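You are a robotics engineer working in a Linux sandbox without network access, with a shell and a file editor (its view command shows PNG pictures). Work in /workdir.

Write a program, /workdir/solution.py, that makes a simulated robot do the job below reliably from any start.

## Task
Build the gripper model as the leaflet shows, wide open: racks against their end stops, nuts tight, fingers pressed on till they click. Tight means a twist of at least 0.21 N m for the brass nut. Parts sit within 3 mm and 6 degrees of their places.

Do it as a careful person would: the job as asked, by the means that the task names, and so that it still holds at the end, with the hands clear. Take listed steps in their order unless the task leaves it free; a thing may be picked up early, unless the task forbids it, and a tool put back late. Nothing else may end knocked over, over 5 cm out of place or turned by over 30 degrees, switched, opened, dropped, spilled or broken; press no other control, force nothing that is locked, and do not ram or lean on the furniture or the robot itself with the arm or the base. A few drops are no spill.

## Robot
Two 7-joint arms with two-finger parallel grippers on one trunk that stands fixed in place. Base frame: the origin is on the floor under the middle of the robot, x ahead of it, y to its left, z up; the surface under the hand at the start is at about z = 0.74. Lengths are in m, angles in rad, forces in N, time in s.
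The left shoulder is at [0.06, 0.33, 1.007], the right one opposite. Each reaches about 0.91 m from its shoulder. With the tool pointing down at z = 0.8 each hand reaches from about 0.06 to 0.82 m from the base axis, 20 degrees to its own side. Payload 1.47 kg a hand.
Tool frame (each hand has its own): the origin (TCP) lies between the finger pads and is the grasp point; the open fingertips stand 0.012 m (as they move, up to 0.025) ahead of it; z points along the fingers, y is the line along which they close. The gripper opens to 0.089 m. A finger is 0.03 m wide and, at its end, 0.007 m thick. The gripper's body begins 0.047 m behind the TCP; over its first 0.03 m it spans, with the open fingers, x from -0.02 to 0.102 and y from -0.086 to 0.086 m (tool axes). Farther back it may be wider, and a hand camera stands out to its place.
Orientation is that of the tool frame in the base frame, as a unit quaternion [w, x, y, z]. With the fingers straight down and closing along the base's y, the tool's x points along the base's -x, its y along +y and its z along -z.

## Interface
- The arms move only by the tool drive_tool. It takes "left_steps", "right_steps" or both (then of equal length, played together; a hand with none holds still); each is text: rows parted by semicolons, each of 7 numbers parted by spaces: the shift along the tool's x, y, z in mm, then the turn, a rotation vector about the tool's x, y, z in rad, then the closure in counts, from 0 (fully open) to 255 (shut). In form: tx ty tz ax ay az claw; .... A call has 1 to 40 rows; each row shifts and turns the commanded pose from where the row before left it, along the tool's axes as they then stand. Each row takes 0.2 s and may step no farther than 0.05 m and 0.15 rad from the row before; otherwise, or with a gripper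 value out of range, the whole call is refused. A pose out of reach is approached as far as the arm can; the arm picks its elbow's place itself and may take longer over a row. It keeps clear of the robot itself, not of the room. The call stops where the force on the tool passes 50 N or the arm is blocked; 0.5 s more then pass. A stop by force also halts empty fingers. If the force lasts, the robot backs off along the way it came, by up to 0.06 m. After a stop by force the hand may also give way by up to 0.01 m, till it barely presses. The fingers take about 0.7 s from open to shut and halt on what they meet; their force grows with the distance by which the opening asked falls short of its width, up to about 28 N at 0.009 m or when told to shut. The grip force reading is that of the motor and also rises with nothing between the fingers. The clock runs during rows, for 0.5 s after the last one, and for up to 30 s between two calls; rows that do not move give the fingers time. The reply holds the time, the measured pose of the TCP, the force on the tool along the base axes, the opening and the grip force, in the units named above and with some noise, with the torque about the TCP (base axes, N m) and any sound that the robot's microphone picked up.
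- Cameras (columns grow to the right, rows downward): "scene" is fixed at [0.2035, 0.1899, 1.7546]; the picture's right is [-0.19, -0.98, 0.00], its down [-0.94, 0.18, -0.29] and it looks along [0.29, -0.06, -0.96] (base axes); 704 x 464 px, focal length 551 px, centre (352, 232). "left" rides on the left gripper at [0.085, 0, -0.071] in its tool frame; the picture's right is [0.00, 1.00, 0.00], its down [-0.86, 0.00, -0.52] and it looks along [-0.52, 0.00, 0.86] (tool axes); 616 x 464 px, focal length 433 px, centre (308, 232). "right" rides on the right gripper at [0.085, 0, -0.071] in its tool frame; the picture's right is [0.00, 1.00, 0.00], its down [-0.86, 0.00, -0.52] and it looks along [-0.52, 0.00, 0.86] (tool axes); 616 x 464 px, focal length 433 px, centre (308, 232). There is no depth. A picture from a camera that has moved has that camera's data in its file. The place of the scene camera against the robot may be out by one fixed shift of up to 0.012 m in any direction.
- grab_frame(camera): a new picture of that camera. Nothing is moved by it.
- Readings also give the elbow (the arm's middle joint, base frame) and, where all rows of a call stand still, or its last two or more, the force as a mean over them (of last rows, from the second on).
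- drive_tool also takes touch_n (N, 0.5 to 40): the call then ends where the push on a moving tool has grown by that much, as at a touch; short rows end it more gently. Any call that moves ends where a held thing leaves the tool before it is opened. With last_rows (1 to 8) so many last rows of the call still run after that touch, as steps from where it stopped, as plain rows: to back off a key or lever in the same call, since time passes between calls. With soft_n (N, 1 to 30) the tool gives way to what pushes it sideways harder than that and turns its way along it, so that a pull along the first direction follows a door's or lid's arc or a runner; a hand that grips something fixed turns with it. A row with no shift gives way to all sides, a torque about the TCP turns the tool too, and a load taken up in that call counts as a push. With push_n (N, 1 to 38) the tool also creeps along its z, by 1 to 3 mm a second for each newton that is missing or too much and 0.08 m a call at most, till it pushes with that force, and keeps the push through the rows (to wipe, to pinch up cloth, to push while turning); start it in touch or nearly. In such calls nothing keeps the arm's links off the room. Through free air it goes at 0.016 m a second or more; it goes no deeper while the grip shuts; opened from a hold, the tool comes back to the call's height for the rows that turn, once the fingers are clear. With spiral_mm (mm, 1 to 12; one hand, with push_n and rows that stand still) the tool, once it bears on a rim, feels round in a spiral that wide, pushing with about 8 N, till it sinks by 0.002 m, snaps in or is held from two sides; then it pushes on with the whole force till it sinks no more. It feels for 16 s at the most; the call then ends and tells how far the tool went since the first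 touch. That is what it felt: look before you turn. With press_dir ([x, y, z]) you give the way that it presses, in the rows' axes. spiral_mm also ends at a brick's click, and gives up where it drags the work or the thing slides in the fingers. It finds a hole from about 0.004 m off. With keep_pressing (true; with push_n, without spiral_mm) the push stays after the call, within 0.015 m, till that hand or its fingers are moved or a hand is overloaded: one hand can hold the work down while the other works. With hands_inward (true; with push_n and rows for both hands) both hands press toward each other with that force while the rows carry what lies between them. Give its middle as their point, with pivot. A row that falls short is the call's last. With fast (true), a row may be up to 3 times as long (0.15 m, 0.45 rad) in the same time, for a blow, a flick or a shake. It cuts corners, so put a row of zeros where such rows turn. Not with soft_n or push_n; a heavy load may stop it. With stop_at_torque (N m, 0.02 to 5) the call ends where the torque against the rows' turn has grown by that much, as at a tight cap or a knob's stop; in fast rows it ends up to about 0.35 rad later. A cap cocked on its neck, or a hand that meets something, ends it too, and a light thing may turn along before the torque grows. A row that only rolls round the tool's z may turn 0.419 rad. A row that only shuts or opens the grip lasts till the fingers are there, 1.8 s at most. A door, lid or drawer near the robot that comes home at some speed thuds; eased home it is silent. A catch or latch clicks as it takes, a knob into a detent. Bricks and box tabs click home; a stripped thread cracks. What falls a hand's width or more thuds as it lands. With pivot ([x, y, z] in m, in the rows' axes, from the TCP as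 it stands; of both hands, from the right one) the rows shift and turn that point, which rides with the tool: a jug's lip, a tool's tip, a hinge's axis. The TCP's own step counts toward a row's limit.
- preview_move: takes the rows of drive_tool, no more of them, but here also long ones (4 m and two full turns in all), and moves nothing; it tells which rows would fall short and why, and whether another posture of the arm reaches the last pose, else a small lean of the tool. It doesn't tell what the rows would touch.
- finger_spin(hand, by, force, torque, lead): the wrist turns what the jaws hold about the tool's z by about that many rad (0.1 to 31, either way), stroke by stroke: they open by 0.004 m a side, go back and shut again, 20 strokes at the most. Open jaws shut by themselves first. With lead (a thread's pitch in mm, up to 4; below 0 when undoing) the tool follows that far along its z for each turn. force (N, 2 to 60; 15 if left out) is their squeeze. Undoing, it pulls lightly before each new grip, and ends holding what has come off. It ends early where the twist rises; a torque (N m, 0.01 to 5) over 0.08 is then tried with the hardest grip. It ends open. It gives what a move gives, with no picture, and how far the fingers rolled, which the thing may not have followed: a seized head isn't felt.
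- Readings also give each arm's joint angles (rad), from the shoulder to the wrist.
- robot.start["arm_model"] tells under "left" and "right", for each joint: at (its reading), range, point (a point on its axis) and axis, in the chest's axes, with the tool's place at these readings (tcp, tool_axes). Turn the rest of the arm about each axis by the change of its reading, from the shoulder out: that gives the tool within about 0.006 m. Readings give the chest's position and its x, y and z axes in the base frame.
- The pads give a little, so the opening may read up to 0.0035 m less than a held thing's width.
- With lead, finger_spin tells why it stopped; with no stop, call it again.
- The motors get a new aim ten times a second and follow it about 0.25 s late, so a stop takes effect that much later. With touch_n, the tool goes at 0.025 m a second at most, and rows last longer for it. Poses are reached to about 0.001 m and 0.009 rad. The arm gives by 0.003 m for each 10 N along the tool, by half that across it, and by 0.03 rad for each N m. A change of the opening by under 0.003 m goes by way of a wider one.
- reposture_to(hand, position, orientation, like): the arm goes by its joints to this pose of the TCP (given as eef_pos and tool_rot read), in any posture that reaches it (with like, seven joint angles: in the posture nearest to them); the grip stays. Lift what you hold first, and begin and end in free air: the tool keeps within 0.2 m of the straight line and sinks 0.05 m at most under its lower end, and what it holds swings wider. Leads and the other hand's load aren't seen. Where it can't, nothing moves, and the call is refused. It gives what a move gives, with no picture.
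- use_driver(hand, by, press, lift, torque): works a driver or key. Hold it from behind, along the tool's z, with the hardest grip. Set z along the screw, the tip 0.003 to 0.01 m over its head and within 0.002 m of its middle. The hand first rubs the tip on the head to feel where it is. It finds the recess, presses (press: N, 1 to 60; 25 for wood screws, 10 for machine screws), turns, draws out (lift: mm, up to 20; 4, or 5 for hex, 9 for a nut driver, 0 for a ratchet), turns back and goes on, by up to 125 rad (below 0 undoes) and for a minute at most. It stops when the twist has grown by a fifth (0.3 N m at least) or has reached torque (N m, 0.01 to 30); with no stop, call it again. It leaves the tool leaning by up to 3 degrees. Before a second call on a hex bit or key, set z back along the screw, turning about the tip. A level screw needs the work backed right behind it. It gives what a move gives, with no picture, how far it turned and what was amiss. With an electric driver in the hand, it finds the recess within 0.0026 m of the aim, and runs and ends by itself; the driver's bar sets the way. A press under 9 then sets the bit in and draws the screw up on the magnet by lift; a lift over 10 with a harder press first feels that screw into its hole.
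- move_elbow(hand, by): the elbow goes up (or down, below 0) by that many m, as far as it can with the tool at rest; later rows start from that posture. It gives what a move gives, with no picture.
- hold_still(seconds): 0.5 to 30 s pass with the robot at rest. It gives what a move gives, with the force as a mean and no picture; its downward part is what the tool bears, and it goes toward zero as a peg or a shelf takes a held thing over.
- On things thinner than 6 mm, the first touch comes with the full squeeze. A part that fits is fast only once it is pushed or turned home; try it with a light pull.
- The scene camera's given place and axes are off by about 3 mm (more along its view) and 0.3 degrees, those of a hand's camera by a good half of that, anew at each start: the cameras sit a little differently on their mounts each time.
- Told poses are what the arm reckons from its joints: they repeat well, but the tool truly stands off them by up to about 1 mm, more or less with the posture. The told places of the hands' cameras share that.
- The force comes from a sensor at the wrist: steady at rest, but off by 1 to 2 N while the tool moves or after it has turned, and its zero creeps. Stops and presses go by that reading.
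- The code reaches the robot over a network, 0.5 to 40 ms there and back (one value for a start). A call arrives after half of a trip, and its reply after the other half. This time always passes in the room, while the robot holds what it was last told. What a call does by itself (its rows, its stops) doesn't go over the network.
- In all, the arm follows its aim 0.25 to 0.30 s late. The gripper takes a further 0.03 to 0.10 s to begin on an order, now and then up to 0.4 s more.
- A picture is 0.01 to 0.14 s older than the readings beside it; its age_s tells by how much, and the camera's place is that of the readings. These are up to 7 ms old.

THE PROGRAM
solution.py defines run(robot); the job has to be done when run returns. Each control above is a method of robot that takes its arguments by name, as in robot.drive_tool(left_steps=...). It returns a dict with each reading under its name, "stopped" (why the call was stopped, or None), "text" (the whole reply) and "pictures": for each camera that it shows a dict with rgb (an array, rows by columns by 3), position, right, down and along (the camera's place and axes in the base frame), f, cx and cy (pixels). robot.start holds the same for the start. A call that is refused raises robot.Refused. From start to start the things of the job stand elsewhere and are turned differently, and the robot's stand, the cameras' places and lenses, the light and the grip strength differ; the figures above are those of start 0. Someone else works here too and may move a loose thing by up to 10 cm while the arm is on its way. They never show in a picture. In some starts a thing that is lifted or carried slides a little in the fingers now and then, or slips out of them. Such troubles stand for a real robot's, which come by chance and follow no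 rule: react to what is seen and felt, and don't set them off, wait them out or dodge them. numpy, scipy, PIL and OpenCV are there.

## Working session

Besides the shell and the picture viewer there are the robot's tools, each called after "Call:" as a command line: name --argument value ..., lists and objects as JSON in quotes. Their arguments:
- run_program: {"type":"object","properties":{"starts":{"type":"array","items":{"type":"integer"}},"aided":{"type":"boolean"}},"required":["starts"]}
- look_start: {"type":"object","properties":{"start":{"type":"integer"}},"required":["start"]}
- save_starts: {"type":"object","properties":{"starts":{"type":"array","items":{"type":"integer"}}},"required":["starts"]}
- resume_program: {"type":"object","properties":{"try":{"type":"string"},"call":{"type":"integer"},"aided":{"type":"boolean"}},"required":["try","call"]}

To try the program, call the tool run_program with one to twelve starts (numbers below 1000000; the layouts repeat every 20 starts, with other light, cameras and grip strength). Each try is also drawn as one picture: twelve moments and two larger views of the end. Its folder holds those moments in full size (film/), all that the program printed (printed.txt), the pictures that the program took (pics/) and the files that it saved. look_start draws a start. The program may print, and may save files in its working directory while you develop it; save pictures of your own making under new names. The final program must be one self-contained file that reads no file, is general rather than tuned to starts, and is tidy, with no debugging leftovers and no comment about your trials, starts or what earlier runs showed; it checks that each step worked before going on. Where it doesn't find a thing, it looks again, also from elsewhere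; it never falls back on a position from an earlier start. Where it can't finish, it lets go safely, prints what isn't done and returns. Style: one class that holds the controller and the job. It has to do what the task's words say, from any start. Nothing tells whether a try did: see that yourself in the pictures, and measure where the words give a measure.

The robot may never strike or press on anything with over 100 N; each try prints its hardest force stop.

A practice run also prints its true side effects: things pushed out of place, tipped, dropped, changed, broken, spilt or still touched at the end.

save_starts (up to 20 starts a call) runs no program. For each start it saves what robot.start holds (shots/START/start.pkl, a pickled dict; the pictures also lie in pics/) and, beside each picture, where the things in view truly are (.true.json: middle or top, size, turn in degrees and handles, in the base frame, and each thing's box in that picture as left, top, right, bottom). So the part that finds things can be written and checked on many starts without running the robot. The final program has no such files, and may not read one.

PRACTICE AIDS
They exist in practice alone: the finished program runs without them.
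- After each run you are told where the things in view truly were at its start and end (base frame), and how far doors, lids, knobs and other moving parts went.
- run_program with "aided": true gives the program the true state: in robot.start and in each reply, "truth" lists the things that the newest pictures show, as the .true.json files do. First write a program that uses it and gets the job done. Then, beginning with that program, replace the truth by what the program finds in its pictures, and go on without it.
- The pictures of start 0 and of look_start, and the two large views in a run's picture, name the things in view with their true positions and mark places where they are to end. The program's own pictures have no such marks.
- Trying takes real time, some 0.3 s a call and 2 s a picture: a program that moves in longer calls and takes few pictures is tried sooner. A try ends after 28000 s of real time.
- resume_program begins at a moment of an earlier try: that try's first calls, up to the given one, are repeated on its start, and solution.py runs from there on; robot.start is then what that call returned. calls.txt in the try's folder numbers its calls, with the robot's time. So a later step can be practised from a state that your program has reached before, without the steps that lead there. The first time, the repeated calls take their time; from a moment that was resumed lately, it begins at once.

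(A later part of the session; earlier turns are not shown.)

```bash
cd /workdir; ls runs | tail -8; for s in 83 85; do echo == $s; grep -E "INJECT|Trying|SHORT|met|undo|regrip|stock|pull True|lower grip" runs/026_start$s/printed.txt | cut -c1-200 | head -80; done
```

```text
025_start71
025_start74
025_start77
025_start79
026_start77
026_start79
026_start83
026_start85
== 83
[146] stock [('cover', 0.85), ('bar', 0.83), ('bar', 0.79), ('rack', 0.78), ('nut', 0.75), ('finger', 0.75), ('pinion', 0.74), ('finger', 0.69), ('rack', 0.69), ('nut', 0.67), ('ring', 0.73), ('pad', 
[159] regrip left [ -0.   -10.25  10.72] 22 16 lean 45 to [489.16 150.67 752.  ] yaw 20.0 tilt 0.0
[390] INJECT drop rack 10 12 [-53.  -2.  96.]
Trying again: injected drop.
[454] stock [('rack', 0.64), ('cover', 0.81), ('nut', 0.75), ('finger', 0.73), ('finger', 0.69), ('nut', 0.65), ('rack', 0.63), ('pad', 0.69), ('pad', 0.68)] missing []
[485] INJECT drop rack 3 4 [-53.   0.  94.]
Trying again: injected drop.
[552] stock [('rack', 0.62), ('cover', 0.82), ('finger', 0.74), ('finger', 0.69), ('nut', 0.67), ('rack', 0.67), ('nut', 0.64), ('pad', 0.71), ('pad', 0.67)] missing []
[681] regrip right [-7.43  1.99  8.67] 29 16 lean 8 to [ 310.37 -170.01  752.  ] yaw 140.0 tilt 0.0
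[731] INJECT drop nut 6 11 [-105.   37.   86.]
Trying again: injected drop.
[795] stock [('finger', 0.77), ('nut', 0.7), ('finger', 0.67), ('nut', 0.69), ('pad', 0.65), ('pad', 0.72)] missing []
[822] INJECT drop nut 7 13 [157.  41.  92.]
Trying again: injected drop.
[880] stock [('finger', 0.75), ('nut', 0.71), ('finger', 0.69), ('nut', 0.62), ('pad', 0.68), ('pad', 0.67)] missing []
[923] pull True [0. 0. 0.] [-0.1  0.2 -0.1]
[951] INJECT nut lost
Trying again: injected nut loss.
[1017] stock [('nut', 0.75), ('finger', 0.72), ('finger', 0.7), ('nut', 0.65), ('pad', 0.69), ('pad', 0.69)] missing []
[1024] regrip left [-0.  0.  2.] 29 16 lean 1 to [458.86 230.55 752.  ] yaw 140.0 tilt 0.0
[1034] pull True [0. 0. 0.] [-0.3  0.3 -0.1]
Trying again: the nut is stuck.
[1106] stock [('nut', 0.67), ('finger', 0.74), ('finger', 0.72), ('nut', 0.71), ('pad', 0.71), ('pad', 0.68)] missing []
[1129] pull True [0. 0. 0.] [ 0.3  0.1 -0.1]
[1257] regrip right [-6.63 -1.78  0.11] 29 16 lean 60 to [ 394.95 -144.33  766.59] yaw 45.0 tilt 90.0
[1294] regrip right [-7.08 -1.9  12.7 ] 29 16 lean 30 to [ 400.29 -149.67  752.  ] yaw 160.0 tilt 0.0
[1351] pull True [0. 0. 0.] [ 2.8 -0.1  0.2]
[1513] INJECT drop finger 5 10 [62. -4. 89.]
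Trying again: injected drop.
[1571] stock [('finger', 0.77), ('finger', 0.67), ('pad', 0.67), ('pad', 0.72)] missing []
[1582] regrip left [ 0.    3.87 12.7 ] 42 16 lean 30 to [428.79 250.44 752.  ] yaw -160.0 tilt 0.0
[1680] INJECT drop finger 14 21 [-74.  -8. 117.]
Trying again: injected drop.
[1739] stock [('finger', 0.76), ('pad', 0.67), ('pad', 0.69)] missing []
[1758] regrip right [-0. -8.  8.] 42 16 lean 0 to [ 399.42 -228.8   763.  ] yaw 140.0 tilt 90.0
[1795] regrip right [-0.   -3.87 12.7 ] 42 16 lean 30 to [ 415.52 -209.61  752.  ] yaw 160.0 tilt 0.0
[1812] INJECT drop finger 4 20 [-290.  -80.  116.]
Trying again: injected drop.
[1866] stock [('finger', 0.73), ('pad', 0.66), ('pad', 0.68)] missing []
[1884] regrip left [-0.   -3.87 12.7 ] 42 16 lean 30 to [428.79 250.44 752.  ] yaw 20.0 tilt 0.0
[2035] regrip left [ 3.68  0.   14.68] 22 16 lean 45 to [428.79 250.44 752.  ] yaw 80.0 tilt 0.0
[2049] SHORT 298 [432.45 271.75 806.89] yaw 80.0 tilt 135.0 [223.6  93.3 922. ] yaw 21.1 tilt 141.2 [0.243, -1.679, 1.264, 2.868, 0.932, 1.185, 0.85] 198 time_s: 2049.4
== 85
[124] stock [('bar', 0.89), ('cover', 0.85), ('bar', 0.82), ('pinion', 0.81), ('finger', 0.8), ('finger', 0.78), ('rack', 0.77), ('nut', 0.74), ('nut', 0.71), ('rack', 0.69), ('pad', 0.68), ('pad', 0.
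[316] INJECT drop rack 9 13 [20. -1. 95.]
Trying again: injected drop.
[365] stock [('rack', 0.59), ('cover', 0.86), ('finger', 0.81), ('finger', 0.8), ('nut', 0.76), ('nut', 0.71), ('pad', 0.65), ('pad', 0.65), ('rack', 0.65)] missing []
[464] INJECT drop cover 3 14 [  40. -178.   74.]
Trying again: injected drop.
[495] stock [('cover', 0.84), ('finger', 0.77), ('finger', 0.77), ('nut', 0.72), ('pad', 0.71), ('nut', 0.7), ('pad', 0.66)] missing []
[526] INJECT drop cover 3 13 [  36. -158.   74.]
Trying again: injected drop.
[556] stock [('cover', 0.87), ('finger', 0.77), ('finger', 0.77), ('nut', 0.73), ('nut', 0.69), ('pad', 0.65), ('pad', 0.63)] missing []
[652] pull True [0. 0. 0.] [-0.2 -0.3 -0.6]
[714] INJECT nut lost
Trying again: injected nut loss.
[747] stock [('nut', 0.68), ('finger', 0.8), ('finger', 0.77), ('nut', 0.73), ('pad', 0.67), ('pad', 0.65)] missing []
[774] pull True [0. 0. 0.] [-0.3  0.2  0. ]
[878] pull True [0. 0. 0.] [-3.   2.8 -0.3]
[1134] INJECT drop finger 6 10 [125.  13. 116.]
Trying again: injected drop.
[1160] stock [('finger', 0.8), ('pad', 0.65), ('pad', 0.64)] missing []
[1247] INJECT drop pad 5 20 [ 224. -172.  132.]
Trying again: injected drop.
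[1272] stock [('pad', 0.72), ('pad', 0.65)] missing []
[1369] INJECT drop pad 13 18 [-24. -85. 148.]
Trying again: injected drop.
[1399] stock [('pad', 0.7)] missing []
```

```bash
cd /workdir; wc -l src/*; cat src/00_head.py src/05_init.py src/10_geom.py src/20_models.py
```

```text
    78 src/00_head.py
    21 src/05_init.py
    94 src/10_geom.py
   185 src/20_models.py
   128 src/30_motion.py
   115 src/40_vision.py
   353 src/50_find.py
   215 src/60_plan.py
   204 src/65_look.py
   249 src/70_handle.py
   160 src/80_job.py
     4 src/90_run.py
  1806 total
"""Builds the rack-and-pinion gripper model from its kit.

Parts are found by fitting the edges of their models to the hand cameras'
pictures, stood upright where they lie otherwise, and fitted in the order of
the leaflet.  Lengths are in mm, angles in degrees unless they are rotation
vectors, and poses are 4 x 4 matrices in the base frame.
"""
from contextlib import suppress
from itertools import islice, product
from types import SimpleNamespace as Record

import cv2
import numpy as np
from scipy.spatial import ConvexHull
from scipy.spatial.transform import Rotation

HANDS = ("left", "right")
SIDE = {"left": 1, "right": -1}
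OTHER = {"left": "right", "right": "left"}
DOWN = np.diag([-1.0, 1.0, -1.0])       # tool axes with the fingers straight down
FULL_OPEN = 88.9
CAMERA_AT = np.array([85.0, 0.0, -70.5])
CAMERA_LOOKS = np.array([-0.517, 0.0, 0.856])
PLUMB_VIEW = 31.0                       # pitch of the tool at which its camera looks straight down
SHOULDER = {hand: np.array([60.0, 330 * SIDE[hand], 1007]) for hand in HANDS}
WRIST = 247.0                           # how far the wrist is behind the TCP
EASY_STRETCH = 615.0                    # from shoulder to wrist; the arm is straight at 649
CRAMPED = 170.0                         # a wrist stays this far from both shoulders
REST_JOINTS = [-0.19, -0.72, -0.23, 2.36, -0.15, 1.49, -0.87]
TABLE_Z = 740.0
BOARD_Z = 752.0
UP = np.array([0.0, 0.0, 1.0])
STUD_Y = 43.6
RELEASE = 7.0                           # how much the fingers open to leave a part
SEATED = 3.2                            # a part that comes this near to its seat has caught on nothing
STOP_GAP = 1.3                          # a rack goes in this far from its end stop
SLIDING = ("rack", "finger", "pad")     # the parts that slide in the housing
PUSH = {"nut": 4, "pad": 18}            # N with which a part is put on, where it is not 8
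AIMS = ((0, 0), (0, 0), (-1, 0), (1, 0), (0, 0.8), (0, -0.8))     # tool offsets for a part that catches
PITCH = 1.25                            # of the studs' thread
TIGHT = 0.3                             # N m

SURVEY_SHIFTS = ((0, 0), (-30, 60), (30, -60), (-45, -30))
CALIBRATION_VIEWS = ((180, 31, 280), (250, 10, 200), (95, 10, 200), (0, 0, 170), (-15, -20, 230))
SLOT_SHADE = 0.6                        # a pad's slot is darker than this share of the face round it
PLAN_X, PLAN_Y, CELL = (100, 900), (-700, 700), 2     # extent and grain of a plan of the table
SURE = 0.62                             # a part with this score in wide views needs no close look
UNDECIDED = 0.3                         # value of a colour's map where a view tells nothing

COLOUR = {"housing": "dark", "label": "pale", "ring": "pale", "pinion": "brass", "bar": "pale", "rack": "pale",
          "cover": "blue", "nut": "brass", "finger": "orange", "pad": "dark"}

# Per part: how often it repeats round its upright axis, and whether it may be turned over.
SYMMETRY = {"ring": (12, True), "pinion": (12, False), "bar": (2, True), "rack": (1, False),
            "cover": (2, True), "nut": (12, False), "finger": (1, False), "pad": (2, False)}

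# Pairs of faces to hold a part by: their middle, the turn of a frame whose y runs from one to
# the other, their distance, and their half sizes along that frame's x and z.
PINCHES = {
    "ring": [((0, 0, 4), (0, 0, yaw), 22, 1, 4) for yaw in range(0, 180, 30)],
    "pinion": [pinch for yaw in range(0, 180, 30) for pinch in (
        ((0, 0, 12), (0, 0, yaw), 16, 1, 4), ((0, 0, 4), (0, 0, yaw + 15), 40.4, 1, 3.6))],
    "bar": [((0, 0, 8), (0, 0, 0), 20, 55, 8), ((0, 0, 8), (90, 0, 0), 16, 55, 10)],
    "rack": [((0, 0, 21), (0, 0, 90), 18, 10, 5), ((0, 0, 21), (0, 0, 0), 20, 9, 5)],
    "cover": [((0, 0, 4), (0, 0, 0), 48, 54, 4)],
    "nut": [((0, 0, 10), (0, 0, yaw + 15), 29, 3.8, 5) for yaw in range(0, 180, 30)],
    "finger": [((-3, 0, 8), (0, 0, 0), 22, 18, 8), ((15, 0, 22), (0, 0, 0), 22, 6, 11),
               ((0, 0, 8), (0, 0, 90), 42, 11, 8)],
    "pad": [((0, 0, 11), (0, 0, 90), 14, 11, 11), ((0, 0, 11), (0, 0, 0), 22, 7, 11),
            ((0, 0, 11), (90, 0, 0), 22, 7, 11)],
}
# Sideways places of the fingers on a short face and on a long one.
SHIFTS = {False: (0, -6, 6, -12, 12), True: (0, -18, 18, -36, 36, -50, 50)}


class GripperBuilder:
    """Controls the robot and does the job."""

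    def __init__(self, robot):
        self.robot = robot
        self.tool = {}
        self.clicked = False
        self.take(robot.start)
        self.claw = dict.fromkeys(HANDS, 0)
        self.mount = {camera: np.zeros(6) for camera in HANDS}
        self.jaw_offsets = {hand: [] for hand in HANDS}
        self.board_tone = {}
        self.models = self.make_models()
        for kind in SYMMETRY:
            self.describe_part(kind)
        self.board = self.housing = self.leaflet = None     # their poses
        self.front_edge = -160  # of the table, from the board's middle
        self.clutter = []       # unknown things to keep clear of
        self.loose = []         # parts where they were last seen
        self.decoys = []        # things that a close look showed not to be the part they seemed
        self.searches = 0
        self.to_do, self.built, self.unchecked = self.steps(), [], []
        self.held = None        # the part in a hand

    # ------------------------------------------------------------------ geometry

    @staticmethod
    def pose(at=(0, 0, 0), axes=None):
        pose = np.eye(4)
        pose[:3, 3] = at
        if axes is not None:
            pose[:3, :3] = axes
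        return pose

    @staticmethod
    def rot(x=0.0, y=0.0, z=0.0):
        return Rotation.from_rotvec(np.radians([x, y, z])).as_matrix()

    @staticmethod
    def rotvec(axes):
        return Rotation.from_matrix(axes[:3, :3]).as_rotvec()

    @staticmethod
    def apply(pose, points):
        return np.asarray(points) @ pose[:3, :3].T + pose[:3, 3]

    @staticmethod
    def unit(vector):
        return vector / (np.linalg.norm(vector, axis=-1, keepdims=True) + 1e-12)

    @staticmethod
    def angle(a, b):
        return np.degrees(np.arctan2(np.linalg.norm(np.cross(a, b)), np.dot(a, b)))

    def offset(self, a, b):
        """The distance and the angle between two poses."""
        between = np.linalg.inv(a) @ b
        return np.linalg.norm(between[:3, 3]), np.degrees(np.linalg.norm(self.rotvec(between)))

    def turned(self, x=0.0, y=0.0, z=0.0):
        return self.pose(axes=self.rot(x, y, z))

    def raised(self, pose, height):
        return self.pose((0, 0, height)) @ pose

    def nudged(self, pose, step):
        """The pose shifted by step[:3] and turned about its own origin by step[3:]."""
        return self.pose(pose[:3, 3] + step[:3], Rotation.from_rotvec(step[3:]).as_matrix() @ pose[:3, :3])

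    def swing(self, a, b):
        """The shortest rotation that takes direction a to direction b."""
        axis = np.cross(a, b) + 1e-9 * np.cross(a, (0.6, 0.8, 0))
        return self.rot(*(axis / np.linalg.norm(axis) * self.angle(a, b)))

    @staticmethod
    def box(x0, x1, y0, y1, z0, z1):
        return np.array(list(product((x0, x1), (y0, y1), (z0, z1))), float)

    @staticmethod
    def loft(x, *levels):
        """Rectangular sections (z, half length, half width) centred on (x, 0)."""
        return np.array([(x + a * dx, b * dy, z) for z, dx, dy in levels for a in (-1, 1) for b in (-1, 1)], float)

    @staticmethod
    def lathe(x, y, sides, *levels):
        """Round sections (z, radius) centred on (x, y)."""
        turn = np.arange(sides) * 2 * np.pi / sides
        return np.array([(x + r * np.cos(a), y + r * np.sin(a), z) for z, r in levels for a in turn])

    @staticmethod
    def faces(corners):
        """The face planes (normal, offset) of a convex solid; inside is negative."""
        planes = ConvexHull(corners).equations
        return planes[np.unique(planes.round(3) + 0.0, axis=0, return_index=True)[1]]

    @staticmethod
    def placed(solids, pose):
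        back = np.linalg.inv(pose)
        return [planes @ back for planes in solids]

    @staticmethod
    def distance(points, planes):
        """How far points lie outside a convex solid, at the least."""
        return (points @ planes[:, :3].T + planes[:, 3]).max(-1)

    @staticmethod
    def hidden(points, eye, solids, grown=-0.15):
        """Which points are hidden from the eye by one of the solids."""
        result = np.zeros(len(points), bool)
        for planes in solids:
            near = (points @ planes[:, :3].T + planes[:, 3] - grown).astype(np.float32)
            far = (eye @ planes[:, :3].T + planes[:, 3] - grown).astype(np.float32)
            cross = near / (near - far + 1e-9)
            enter = np.where(near > 0, np.where(far > 0, 2, cross), 0).max(1)
            leave = np.where((near <= 0) & (far > 0), cross, 1).min(1)
            result |= enter < leave
        return result

    # -------------------------------------------------------------------- models

    def model(self, solids, holes=(), slots=(), gap=2.0):
        """Samples the edges of a union of convex solids.

        Holes are (x, y, z, radius, facing) and slots (x, half length, half width, z, facing).
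        """
        planes = [self.faces(solid) for solid in solids]
        rows = []

        def line(a, b, first, second):
            length = np.linalg.norm(b - a)
            count = max(1, round(length / gap))
            return [[*a + (b - a) * (k + 0.5) / count, *(b - a) / length, *first, *second, length / count]
                    for k in range(count)]

        for solid in solids:
            hull = ConvexHull(solid)
            for i, neighbours in enumerate(hull.neighbors):
                for j in neighbours[neighbours > i]:
                    first, second = hull.equations[[i, j], :3]
                    if first @ second < 0.9995:
                        rows += line(*solid[np.intersect1d(hull.simplices[i], hull.simplices[j])], first, second)
        edges = np.array(rows)
        buried = []
        for a, b in ((1, -0.5), (-0.5, 1), (1, 1)):
            beside = edges[:, :3] + 0.2 * (a * edges[:, 6:9] + b * edges[:, 9:12])
            buried.append(np.any([self.distance(beside, solid) < 0 for solid in planes], axis=0))
        rows = list(edges[~(buried[0] | buried[1]) | (buried[2] & (buried[0] != buried[1]))])
        outer = len(rows)
        rims = [(self.lathe(x, y, max(12, round(6.3 * r / gap)), (z, r)), up) for x, y, z, r, up in holes]
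        rims += [(self.loft(x, (z, dx, dy))[[0, 1, 3, 2]], up) for x, dx, dy, z, up in slots]
        for rim, up in rims:
            for a, b in zip(rim, np.roll(rim, 1, 0)):
                rows += line(a, b, (0, 0, up), (0, 0, up))
        edges = np.array(rows)
        rounded = (edges[:, 6:9] * edges[:, 9:12]).sum(1) > 0.87
        rounded[outer:] = False
        corners = np.vstack(solids)
        corners = corners[ConvexHull(corners).vertices]
        low, high = corners.min(0), corners.max(0)
        volumes = [ConvexHull(solid).volume for solid in solids]
        return Record(solids=solids, planes=planes, corners=corners, low=low, high=high,
                      middle=(low + high) / 2, size=(high - low).max(),
                      weight_at=np.average([solid.mean(0) for solid in solids], axis=0, weights=volumes),
                      points=edges[:, :3], tangents=edges[:, 3:6], sides=(edges[:, 6:9], edges[:, 9:12]),
                      lengths=edges[:, 12], rounded=rounded)

    def make_models(self):
        """The kit's parts, each upright with its origin on its underside; the housing's is on its deck."""
        box, loft, lathe = self.box, self.loft, self.lathe

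        def pin(x, y, radius, height):
            return lathe(x, y, 16, (0, radius), (height - 1.3, radius), (height, radius - 1))

        def bores(height, *spots):
            return [(x, 0, z, radius, up) for x, radius in spots for z, up in ((0, -1), (height, 1))]

        half = [box(63, 69.1, -32.9, 32.9, 0, 9.8), box(23.3, 56.2, -14.3, -11.7, 0, 4.8),
                pin(0, STUD_Y, 4, 32.2), pin(40, STUD_Y, 3, 11.3), pin(-40, STUD_Y, 3, 11.3)]
        housing = [box(-85, 85, -66, 66, -46, -36), box(-70, 70, -53.6, 53.6, -26.5, 0), pin(0, 0, 4, 22.5)]
        housing += half + [solid * (-1, -1, 1) for solid in half]
        cog = np.array([(r, side * w, z) for side in (-1, 1) for r, w, z in (
            (13.6, 2.1, 0), (17.5, 2.3, 0), (20.85, 0.85, 0), (13.6, 2.1, 5.6), (17.5, 2.3, 5.6),
            (20.85, 0.85, 5.6), (13.6, 0.3, 8), (20.4, 0.3, 8))])
        pinion = [lathe(0, 0, 24, (0, 14.4), (8, 14.4)), lathe(0, 0, 24, (8, 8.1), (16.1, 8.1))]
        pinion += [cog @ self.rot(z=30 * k).T for k in range(12)]
        tooth = np.array([(side * w, y, z) for side in (-1, 1) for w, y in ((3.45, -22), (1.25, -15))
                          for z in (2, 15.8)])
        rack = [box(-8.9, 8.9, -10, 10, 0, 25.6), box(-8.9, 8.9, -22, -10, 0, 15.8), box(-8.9, 88.5, -32.7, -22, 0, 15.8),
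                loft(0, (25.6, 4.6, 6), (34, 4.6, 6), (35.6, 3.2, 4.7))]
        rack += [tooth + (19.9 + 9.425 * k, 0, 0) for k in range(8)]
        finger = [box(-21, 21, -11, 11, 0, 16), box(9, 21, -11, 11, 16, 34),
                  loft(15, (34, 3, 7), (48.6, 3, 7), (50.1, 1.9, 5.8))]
        nut = [lathe(0, 0, 12, (5, 15.1), (15.1, 15.1)), lathe(0, 0, 24, (0, 8.6), (5, 8.6))]
        pad = [box(-6.9, 6.9, -10.9, 10.9, 0, 16.8), box(-6, 6, -10, 10, 16, 18), box(-6.9, 6.9, -10.9, 10.9, 17.4, 21.9)]
        return {
            "housing": self.model(housing, [(x, 0, -35.3, 4.2, 1) for x in (-77, 77)], gap=3),
            "board": self.model([box(-150, 150, -320, 320, -12, 0)], gap=4),
            "label": self.model([box(-144, -132, -60, 60, 0, 0.3)], gap=8),
            "leaflet": self.model([np.array([(x, y, z) for x, z in ((0, 0), (140, 268), (200, 0))
                                             for y in (-210, 210)], float)], gap=8),
            "ring": self.model([lathe(0, 0, 24, (0, 11.1), (8, 11.1))], bores(8, (0, 4.4))),
            "pinion": self.model(pinion, bores(16.1, (0, 4.3))),
            "bar": self.model([box(-55.1, 55.1, -10, 10, 0, 16.1)], bores(16.1, (0, 4.7), (-40, 3.6), (40, 3.6))),
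            "rack": self.model(rack),
            "cover": self.model([box(-54, 54, -24, 24, 0, 8)], bores(8, (0, 8.8), (-STUD_Y, 4.7), (STUD_Y, 4.7))),
            "nut": self.model(nut, bores(15.1, (0, 4.4))),
            "finger": self.model(finger, slots=[(-11, 4.75, 6.25, 0, -1)]),
            "pad": self.model(pad, slots=[(0, 3, 7.1, 0, -1)]),
        }

    def describe_part(self, kind):
        """Adds a part's symmetries, the ways that it can lie and the ways to hold it to its model."""
        model = self.models[kind]
        folds, reversible = SYMMETRY[kind]
        flips = (np.eye(4), self.raised(self.turned(x=180), model.high[2]))[:1 + reversible]
        model.symmetries = [flip @ self.turned(z=360 * k / folds) for flip in flips for k in range(folds)]
        model.rests = []
        for plane in self.faces(model.corners):
            axes = self.swing(-plane[:3], UP)
            corners = (model.corners - model.weight_at) @ axes.T
            base = corners[corners[:, 2] < corners[:, 2].min() + 0.3, :2]
            if ConvexHull(base).equations[:, 2].max() < -1:
                model.rests.append(axes)
        step = 8 if model.size > 60 else 15
        model.attitudes = self.distinct(model, [[self.rot(z=yaw) @ axes for yaw in range(0, 360, step)]
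                                                for axes in model.rests], 0.7 * step)
        grips = [self.pinch_grips(model, *pinch) for pinch in PINCHES[kind]]
        model.grips = [grip for some in grips for grip in some]

    @staticmethod
    def distinct(model, groups, least):
        """Those attitudes of a part, in their groups, that differ by at least an angle from all before them."""
        symmetries = np.array(model.symmetries)[:, :3, :3]
        kept, copies = [[] for _ in groups], np.zeros((0, 9))
        for group, attitudes in zip(kept, groups):
            for axes in attitudes:
                if (copies @ axes.ravel() < 1 + 2 * np.cos(np.radians(least))).all():
                    group.append(axes)
                    copies = np.vstack([copies, (axes @ symmetries).reshape(-1, 9)])
        return [group for group in kept if group]

    def assembly(self):
        """The housing with the parts built onto it, as one model in the housing's frame."""
        members = [(self.models["housing"], np.eye(4))] + [(self.models[step.kind], step.seat) for step in self.built]
        solids = [self.apply(at, solid) for model, at in members for solid in model.solids]
        corners = np.vstack([self.apply(at, model.corners) for model, at in members])

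        def turned(vectors):
            return np.vstack([vectors(model) @ at[:3, :3].T for model, at in members])

        return Record(solids=solids, corners=corners, low=corners.min(0), high=corners.max(0),
                      planes=[planes for model, at in members for planes in self.placed(model.planes, at)],
                      points=np.vstack([self.apply(at, model.points) for model, at in members]),
                      tangents=turned(lambda model: model.tangents),
                      sides=(turned(lambda model: model.sides[0]), turned(lambda model: model.sides[1])),
                      lengths=np.hstack([model.lengths for model, _ in members]),
                      rounded=np.hstack([model.rounded for model, _ in members]))

    def pinch_grips(self, model, centre, turn, width, half_length, half_height):
        """The firm grips on a pair of opposite faces, each with the tool's pose in the part's frame."""
        frame = self.pose(centre, self.rot(*turn))
        face = np.array(list(product(np.linspace(-1, 1, 15) * half_length, [0], np.linspace(-1, 1, 9) * half_height)))
        face = self.apply(frame, face)
        tip, grips = self.fingertip(width), []
        for lean, flip in product(range(0, 360, 15), (0, 180)):
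            leaned = frame @ self.turned(y=lean) @ self.turned(z=flip)
            for shift, depth in product(SHIFTS[half_length > 25], (-5.2, -3.5, -1, 1, 2.5, 5, 8)):
                pose = leaned @ self.pose((shift, 0, depth - tip))
                local = (face - pose[:3, 3]) @ pose[:3, :3]
                covered = (np.abs(local[:, 0]) < 14) & (local[:, 2] < tip - 0.5) & (local[:, 2] > tip - 35)
                x, y, z = ((model.points - pose[:3, 3]) @ pose[:3, :3]).T
                in_the_way = (np.abs(x) < 15) & (np.abs(np.abs(y) - width / 2 - 7) < 6) & (z < tip + 0.9)
                if covered.sum() < 4 or in_the_way.any():
                    continue
                spread = np.linalg.norm(face[covered].std(0))
                overlap = tip - local[covered, 2].min()
                lever = np.linalg.norm(face[covered].mean(0) - model.weight_at)
                if spread > 1.5:
                    grips.append(Record(pose=pose, width=width, centred=shift == 0,
                                        cost=12 / spread + 8 / overlap + lever / 15 + abs(shift) / min(12, 3 + half_length)))
        return grips

    @staticmethod
    def fingertip(opening):
        """How far the fingertips stand ahead of the TCP."""
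        return np.sqrt(55 ** 2 - (opening / 2 - 9) ** 2) - 30

    def hand_solids(self, opening):
        """The two fingers (three solids each), the gripper's body, its camera and the wrist, in the tool's frame."""
        tip, inner = self.fingertip(opening), opening / 2
        shapes = (((0, 12, 7), (3, 15, 7), (40, 15, 7)), ((13, 11, 15), (42, 11, 15)),
                  ((40, 15, 15), (54, 15, 34), (75, 15, 45)))
        fingers = [np.array([(a * half, side * (inner + y), tip - back) for back, half, thick in levels
                             for a in (-1, 1) for y in (0, thick)]) for side in (-1, 1) for levels in shapes]
        return fingers + [self.loft(0, (-47, 24, 52), (-75, 38, 54), (-85, 52, 54), (-215, 52, 52)),
                          self.box(30, 102, -16, 16, -100, -60), self.lathe(0, 0, 8, (-215, 120), (-310, 120))]

    def hand_model(self, opening):
        opening = int(min(opening, FULL_OPEN))
        if opening not in self.models:
            self.models[opening] = self.model(self.hand_solids(opening), gap=5)
        return self.models[opening]
```

```bash
cd /workdir; cat src/30_motion.py src/40_vision.py
```

```text
    # -------------------------------------------------------------------- motion

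    def take(self, reply):
        """Keeps the readings of a reply and returns why its call stopped, if it did."""
        self.reading = reply
        self.clicked |= "snap" in reply.get("text", "")
        for hand in HANDS:
            w, x, y, z = reply[hand + "_tool_rot"]
            axes = Rotation.from_quat([x, y, z, w]).as_matrix()
            self.tool[hand] = self.pose(np.array(reply[hand + "_eef_pos"]) * 1000, axes)
        return reply.get("stopped")

    def width(self, hand):
        return self.reading[hand + "_width"] * 1000

    def force(self, hand):
        return np.array(self.reading[hand + "_wrist_force"])

    def pointing(self, heading, pitch=0.0):
        """Tool axes; at heading 0 the camera is on the robot's side of the fingers."""
        return self.rot(z=heading) @ self.rot(y=pitch) @ DOWN

    def view_pose(self, point, heading, pitch, distance):
        """The tool pose at which the camera looks at a point from a distance."""
        axes = self.pointing(heading, pitch)
        return self.pose(point - axes @ (CAMERA_AT + distance * CAMERA_LOOKS), axes)

    def twist(self, hand, pose):
        """Splits a tool pose into a lean and a heading, and tells the wrist's winding there."""
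        lean = self.swing(-UP, pose[:3, 2])
        flat = lean.T @ pose[:3, :3] @ DOWN
        heading = np.degrees(np.arctan2(flat[1, 0], flat[0, 0]))
        bearing = np.degrees(np.arctan2(*(pose[:3, 3] - SHOULDER[hand])[1::-1]))
        return self.rotvec(lean), heading, (SIDE[hand] * (heading - bearing) + 30) % 360 - 30

    def stretch(self, hand, pose):
        """How far the wrist is from the shoulder at a tool pose."""
        x, y, z = self.apply(np.linalg.inv(pose), SHOULDER[hand])
        return np.hypot(np.hypot(x, y) - 76, z + WRIST)

    def strain(self, hand, pose):
        """How awkward a pose is for the arm: a wrist near its limits, fingers that point back, a long or short reach."""
        lean, _, winding = self.twist(hand, pose)
        outward = self.unit((pose[:3, 3] - SHOULDER[hand])[:2])
        stretch = self.stretch(hand, pose)
        return ((abs(winding - 140) / 140) ** 4 + 2 * max(0, -pose[:2, 2] @ outward) + np.linalg.norm(lean)
                + max(0, (stretch - EASY_STRETCH) / 15, (200 - stretch) / 50))

    def leg(self, hand, start, end, winding, pace):
        """Poses along a straight line, turning the way that the wrist can follow."""
        lean0, heading0, wound0 = self.twist(hand, start)
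        lean1, heading1, wound1 = self.twist(hand, end)
        wound0 += 360 * round((winding - wound0) / 360)
        for other in (wound1 - 360, wound1 + 360):
            if -45 < other < 345 and abs(other - wound0) < abs(wound1 - wound0):
                wound1 = other
        turn = heading1 - heading0
        turn += 360 * round((SIDE[hand] * (wound1 - wound0) - turn) / 360)
        shift = end[:3, 3] - start[:3, 3]
        sweep = np.hypot(np.radians(turn), np.linalg.norm(lean1 - lean0))
        count = int(np.ceil(max(np.linalg.norm(shift) / pace, sweep / (max(pace, 40) / 320), 1)))
        poses = []
        for part in np.arange(1, count + 1) / count:
            lean = Rotation.from_rotvec(lean0 + part * (lean1 - lean0)).as_matrix()
            poses.append(self.pose(start[:3, 3] + part * shift, lean @ self.pointing(heading0 + part * turn)))
        return poses, wound1

    def path(self, hand, stations, pace=40.0):
        """The poses from the tool's through the stations, at most pace apart."""
        poses = [self.tool[hand]]
        winding = 180 + np.degrees(self.reading[hand + "_joint angles"][6])
        for station in stations:
            more, winding = self.leg(hand, poses[-1], station, winding, pace)
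            poses += more
        return poses

    def rows(self, hand, poses):
        steps = [np.linalg.inv(before) @ after for before, after in zip(poses, poses[1:])]
        rows = [[f"{value:.5f}" for value in (*step[:3, 3], *self.rotvec(step))] for step in steps]
        return {hand + "_steps": "; ".join(" ".join(row + [str(self.claw[hand])]) for row in rows)}

    def reaches(self, hand, stations):
        """Whether the arm can follow a path through the stations."""
        wrists = [self.apply(pose, -WRIST * UP) for pose in stations]
        if min(np.linalg.norm(wrist - shoulder) for wrist in wrists for shoulder in SHOULDER.values()) < CRAMPED:
            return False
        try:
            reply = self.robot.preview_move(**self.rows(hand, self.path(hand, stations, 220)))
        except self.robot.Refused:
            return False
        return "fall short" not in reply["text"]

    def drive(self, hand, poses, **options):
        """Drives from the first pose through the others and returns why it stopped, if it did."""
        for first in range(0, len(poses) - 1, 40):
            stop = self.take(self.robot.drive_tool(**self.rows(hand, poses[first:first + 41]), **options))
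            if stop:
                return stop
        return None

    def stay(self, hand, rows=1, **options):
        return self.drive(hand, [self.tool[hand]] * (rows + 1), **options)

    def feel(self, hand, goal, force, pace=3.0):
        """Moves slowly toward a pose and tells whether a touch ended the move."""
        return bool(self.drive(hand, self.path(hand, [goal], pace), touch_n=force))

    def follow(self, hand, stations, pace=40.0):
        """Moves through free air and tells whether the tool came to rest at the last station."""
        goal = stations[-1]
        for way in (stations, [goal], [goal]):
            stop = self.drive(hand, self.path(hand, way, pace) + [goal])
            if stop:
                raise RuntimeError(f"the {hand} hand was {stop}")
            miss = max(self.offset(goal, self.tool[hand]))
            if miss > 6: self.say("SHORT", round(miss), self.desc(goal), self.desc(self.tool[hand]), self.reading[hand + "_joint angles"], round(self.stretch(hand, self.tool[hand])), self.reading["text"][:300])  # dbg
            if not 3 < miss < 10:
                break
        return miss <= 3

    def move(self, hand, *stations, pace=40.0):
        if not self.follow(hand, stations, pace):
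            raise RuntimeError(f"the {hand} hand fell short of its goal")

    def set_opening(self, hand, opening):
        self.claw[hand] = int(np.clip(round(255 * (1 - opening / FULL_OPEN)), 0, 255))
        self.stay(hand)

    # -------------------------------------------------------------------- vision

    def look(self, camera):
        return self.make_view(self.robot.grab_frame(camera=camera)["pictures"][camera], camera)

    def make_view(self, picture, camera):
        """Prepares a picture for edge fitting."""
        red, green, blue = cv2.split(cv2.GaussianBlur(picture["rgb"].astype(np.float32), (0, 0), 0.8))
        grey = (red + green + blue) / 3
        channels = cv2.merge([grey, 0.8 * (red - blue), 0.8 * green - 0.4 * (red + blue)])
        gain = 1 / np.sqrt(cv2.GaussianBlur(grey, (0, 0), 4) + 8)[..., None]
        dx, dy = (cv2.Sobel(channels, cv2.CV_32F, *order) * gain for order in ((1, 0), (0, 1)))
        tensor = cv2.merge([(dx * dx).sum(2), (dx * dy).sum(2), (dy * dy).sum(2)])
        axes = Rotation.from_matrix(np.array([picture["right"], picture["down"], picture["along"]]).T).as_matrix()
        view = Record(rgb=picture["rgb"], grey=grey, tensor=tensor, camera=camera, focal=picture["f"],
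                      centre=np.array([picture["cx"], picture["cy"]]) - 0.5,
                      told=self.pose(np.array(picture["position"]) * 1000, axes),
                      faint=1 + 2.5 * np.sqrt(np.median(tensor[::3, ::3, 0] + tensor[::3, ::3, 2])),
                      tool=self.tool[camera])
        self.remount(view)
        fingers = self.hand_solids(self.width(camera))[:6]
        view.fingers = self.placed([self.faces(solid) for solid in fingers], view.tool)
        if self.held and self.held.hand == camera:
            fingers += [self.apply(np.linalg.inv(self.held.pose), solid) for solid in self.models[self.held.part.kind].solids]
        view.of_fingers = self.silhouette(view, fingers, view.tool, 4)
        return view

    def remount(self, view):
        view.pose = view.told @ self.nudged(np.eye(4), self.mount[view.camera])

    @staticmethod
    def project(view, points):
        local = (points - view.pose[:3, 3]) @ view.pose[:3, :3]
        return local[..., :2] / np.maximum(local[..., 2:], 1) * view.focal + view.centre

    def visible(self, model, pose, view, cover=()):
        """The indices of the model's edge samples that the view shows."""
        eye = (view.pose[:3, 3] - pose[:3, 3]) @ pose[:3, :3]
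        first, second = (((eye - model.points) * side).sum(1) > 0 for side in model.sides)
        index = np.nonzero(np.where(model.rounded, first != second, first | second))[0]
        if len(model.planes) > 1:
            index = index[~self.hidden(model.points[index], eye, model.planes)]
        points = self.apply(pose, model.points[index])
        pixels = self.project(view, points)
        inside = ((pixels > 4) & (pixels < np.array(view.rgb.shape[1::-1]) - 5)).all(1)
        return index[inside & ~self.hidden(points, view.pose[:3, 3], [*view.fingers, *cover], 0.8)]

    def match_edges(self, model, pose, view, index, reach):
        """Looks across each edge sample, up to reach pixels away, for the picture's edge."""
        points = self.apply(pose, model.points[index])
        pixels = self.project(view, points)
        along = self.project(view, points + 0.1 * model.tangents[index] @ pose[:3, :3].T) - pixels
        lengths = 10 * np.linalg.norm(along, axis=1) * model.lengths[index]
        across = self.unit(along[:, ::-1] * (-1, 1))
        step = max(0.5, reach / 8)
        offsets = np.arange(-8, 9) * step
        grid = (pixels[:, None] + across[:, None] * offsets[:, None]).astype(np.float32)
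        xx, xy, yy = cv2.split(cv2.remap(view.tensor, grid[..., 0], grid[..., 1], cv2.INTER_LINEAR))
        nx, ny = across[:, :1], across[:, 1:]
        edge = np.sqrt(np.maximum(3 * (xx * nx * nx + 2 * xy * nx * ny + yy * ny * ny) - 2 * (xx + yy), 0))
        before, here, after = edge[:, :-2], edge[:, 1:-1], edge[:, 2:]
        strength = here ** 2 / (here ** 2 + view.faint ** 2) * ((here >= before) & (here > after))
        merit = strength * np.exp(-0.5 * (offsets[1:-1] / (0.6 * reach)) ** 2) * np.sqrt(here)
        best = np.arange(len(index)), merit.argmax(1)
        bend = before[best] - 2 * here[best] + after[best] - 1e-6
        misses = offsets[1:-1][best[1]] + step * np.clip(0.5 * (before[best] - after[best]) / bend, -0.5, 0.5)
        local = (points - view.pose[:3, 3]) @ view.pose[:3, :3]
        slope = np.c_[across, -(across * local[:, :2]).sum(1) / local[:, 2]] * (view.focal / local[:, 2:])
        pull = slope @ view.pose[:3, :3].T
        found = strength[best] * lengths
        return Record(misses=misses, length=lengths.sum(), hit=(found * np.exp(-0.5 * (misses / 0.8) ** 2)).sum(),
                      weights=found / ((0.35 * reach) ** 2 + misses ** 2) / 4,
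                      by_part=np.c_[pull, np.cross(points - pose[:3, 3], pull)],
                      by_camera=-np.c_[slope, np.cross(local, slope)])

    def fit(self, model, pose, views, slack=(10, 10, 10, 15, 15, 15), frame=np.eye(3), cover=(),
            reaches=(10, 8, 6, 4, 3, 2, 2)):
        """Fits a model's pose to the views and returns it with the share of its edges that were found.

        The slack says how far the guess may be out, along and about the axes of the frame.
        """
        guess = pose
        axes = np.kron(np.eye(2), frame[:3, :3])
        prior = axes @ np.diag(1 / np.r_[slack[:3], np.radians(slack[3:])] ** 2) @ axes.T
        for count, reach in enumerate(reaches):
            if count % 3 == 0:
                shown = [(view, self.visible(model, pose, view, cover)) for view in views]
            normal = prior.copy()
            right = -prior @ np.r_[pose[:3, 3] - guess[:3, 3], self.rotvec(pose[:3, :3] @ guess[:3, :3].T)]
            matches = [self.match_edges(model, pose, view, index, reach) for view, index in shown if len(index)]
            for match in matches:
                normal += match.by_part.T @ (match.by_part * match.weights[:, None])
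                right += match.by_part.T @ (match.weights * match.misses)
            pose = self.nudged(pose, np.linalg.solve(normal, right))
        return pose, sum(match.hit for match in matches) / (20 + sum(match.length for match in matches))

    def calibrate(self, hand, views):
        """Fits the housing's place on the board together with the mount of the camera that sees it."""
        model, pose = self.models["housing"], self.housing
        prior = 1 / np.array([100, 100, 1e-3, 1, 1, 1, 2, 2, 2, 0.004, 0.004, 0.004]) ** 2
        for reach in (18, 14, 10, 8, 6, 4, 3, 2, 2, 2):
            normal, right = np.diag(prior), -prior * np.r_[np.zeros(6), self.mount[hand]]
            for view in views:
                match = self.match_edges(model, pose, view, self.visible(model, pose, view), reach)
                slopes = np.hstack([match.by_part, match.by_camera])
                normal += slopes.T @ (slopes * match.weights[:, None])
                right += slopes.T @ (match.weights * match.misses)
            step = np.linalg.solve(normal, right)
            pose = self.nudged(pose, step[:6])
            pose[2, 3] += BOARD_Z - self.apply(pose, self.loft(0, (-46, 70, 55)))[:, 2].max()
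            self.mount[hand] += step[6:]
            for view in views:
                self.remount(view)
        self.housing = pose
        self.say("calibrated", hand, self.desc(pose), self.mount[hand] * (1, 1, 1, 57, 57, 57), [round(float(self.fit(model, pose, [v], (.001,) * 6, reaches=(2,))[1]), 2) for v in views])  # dbg
```

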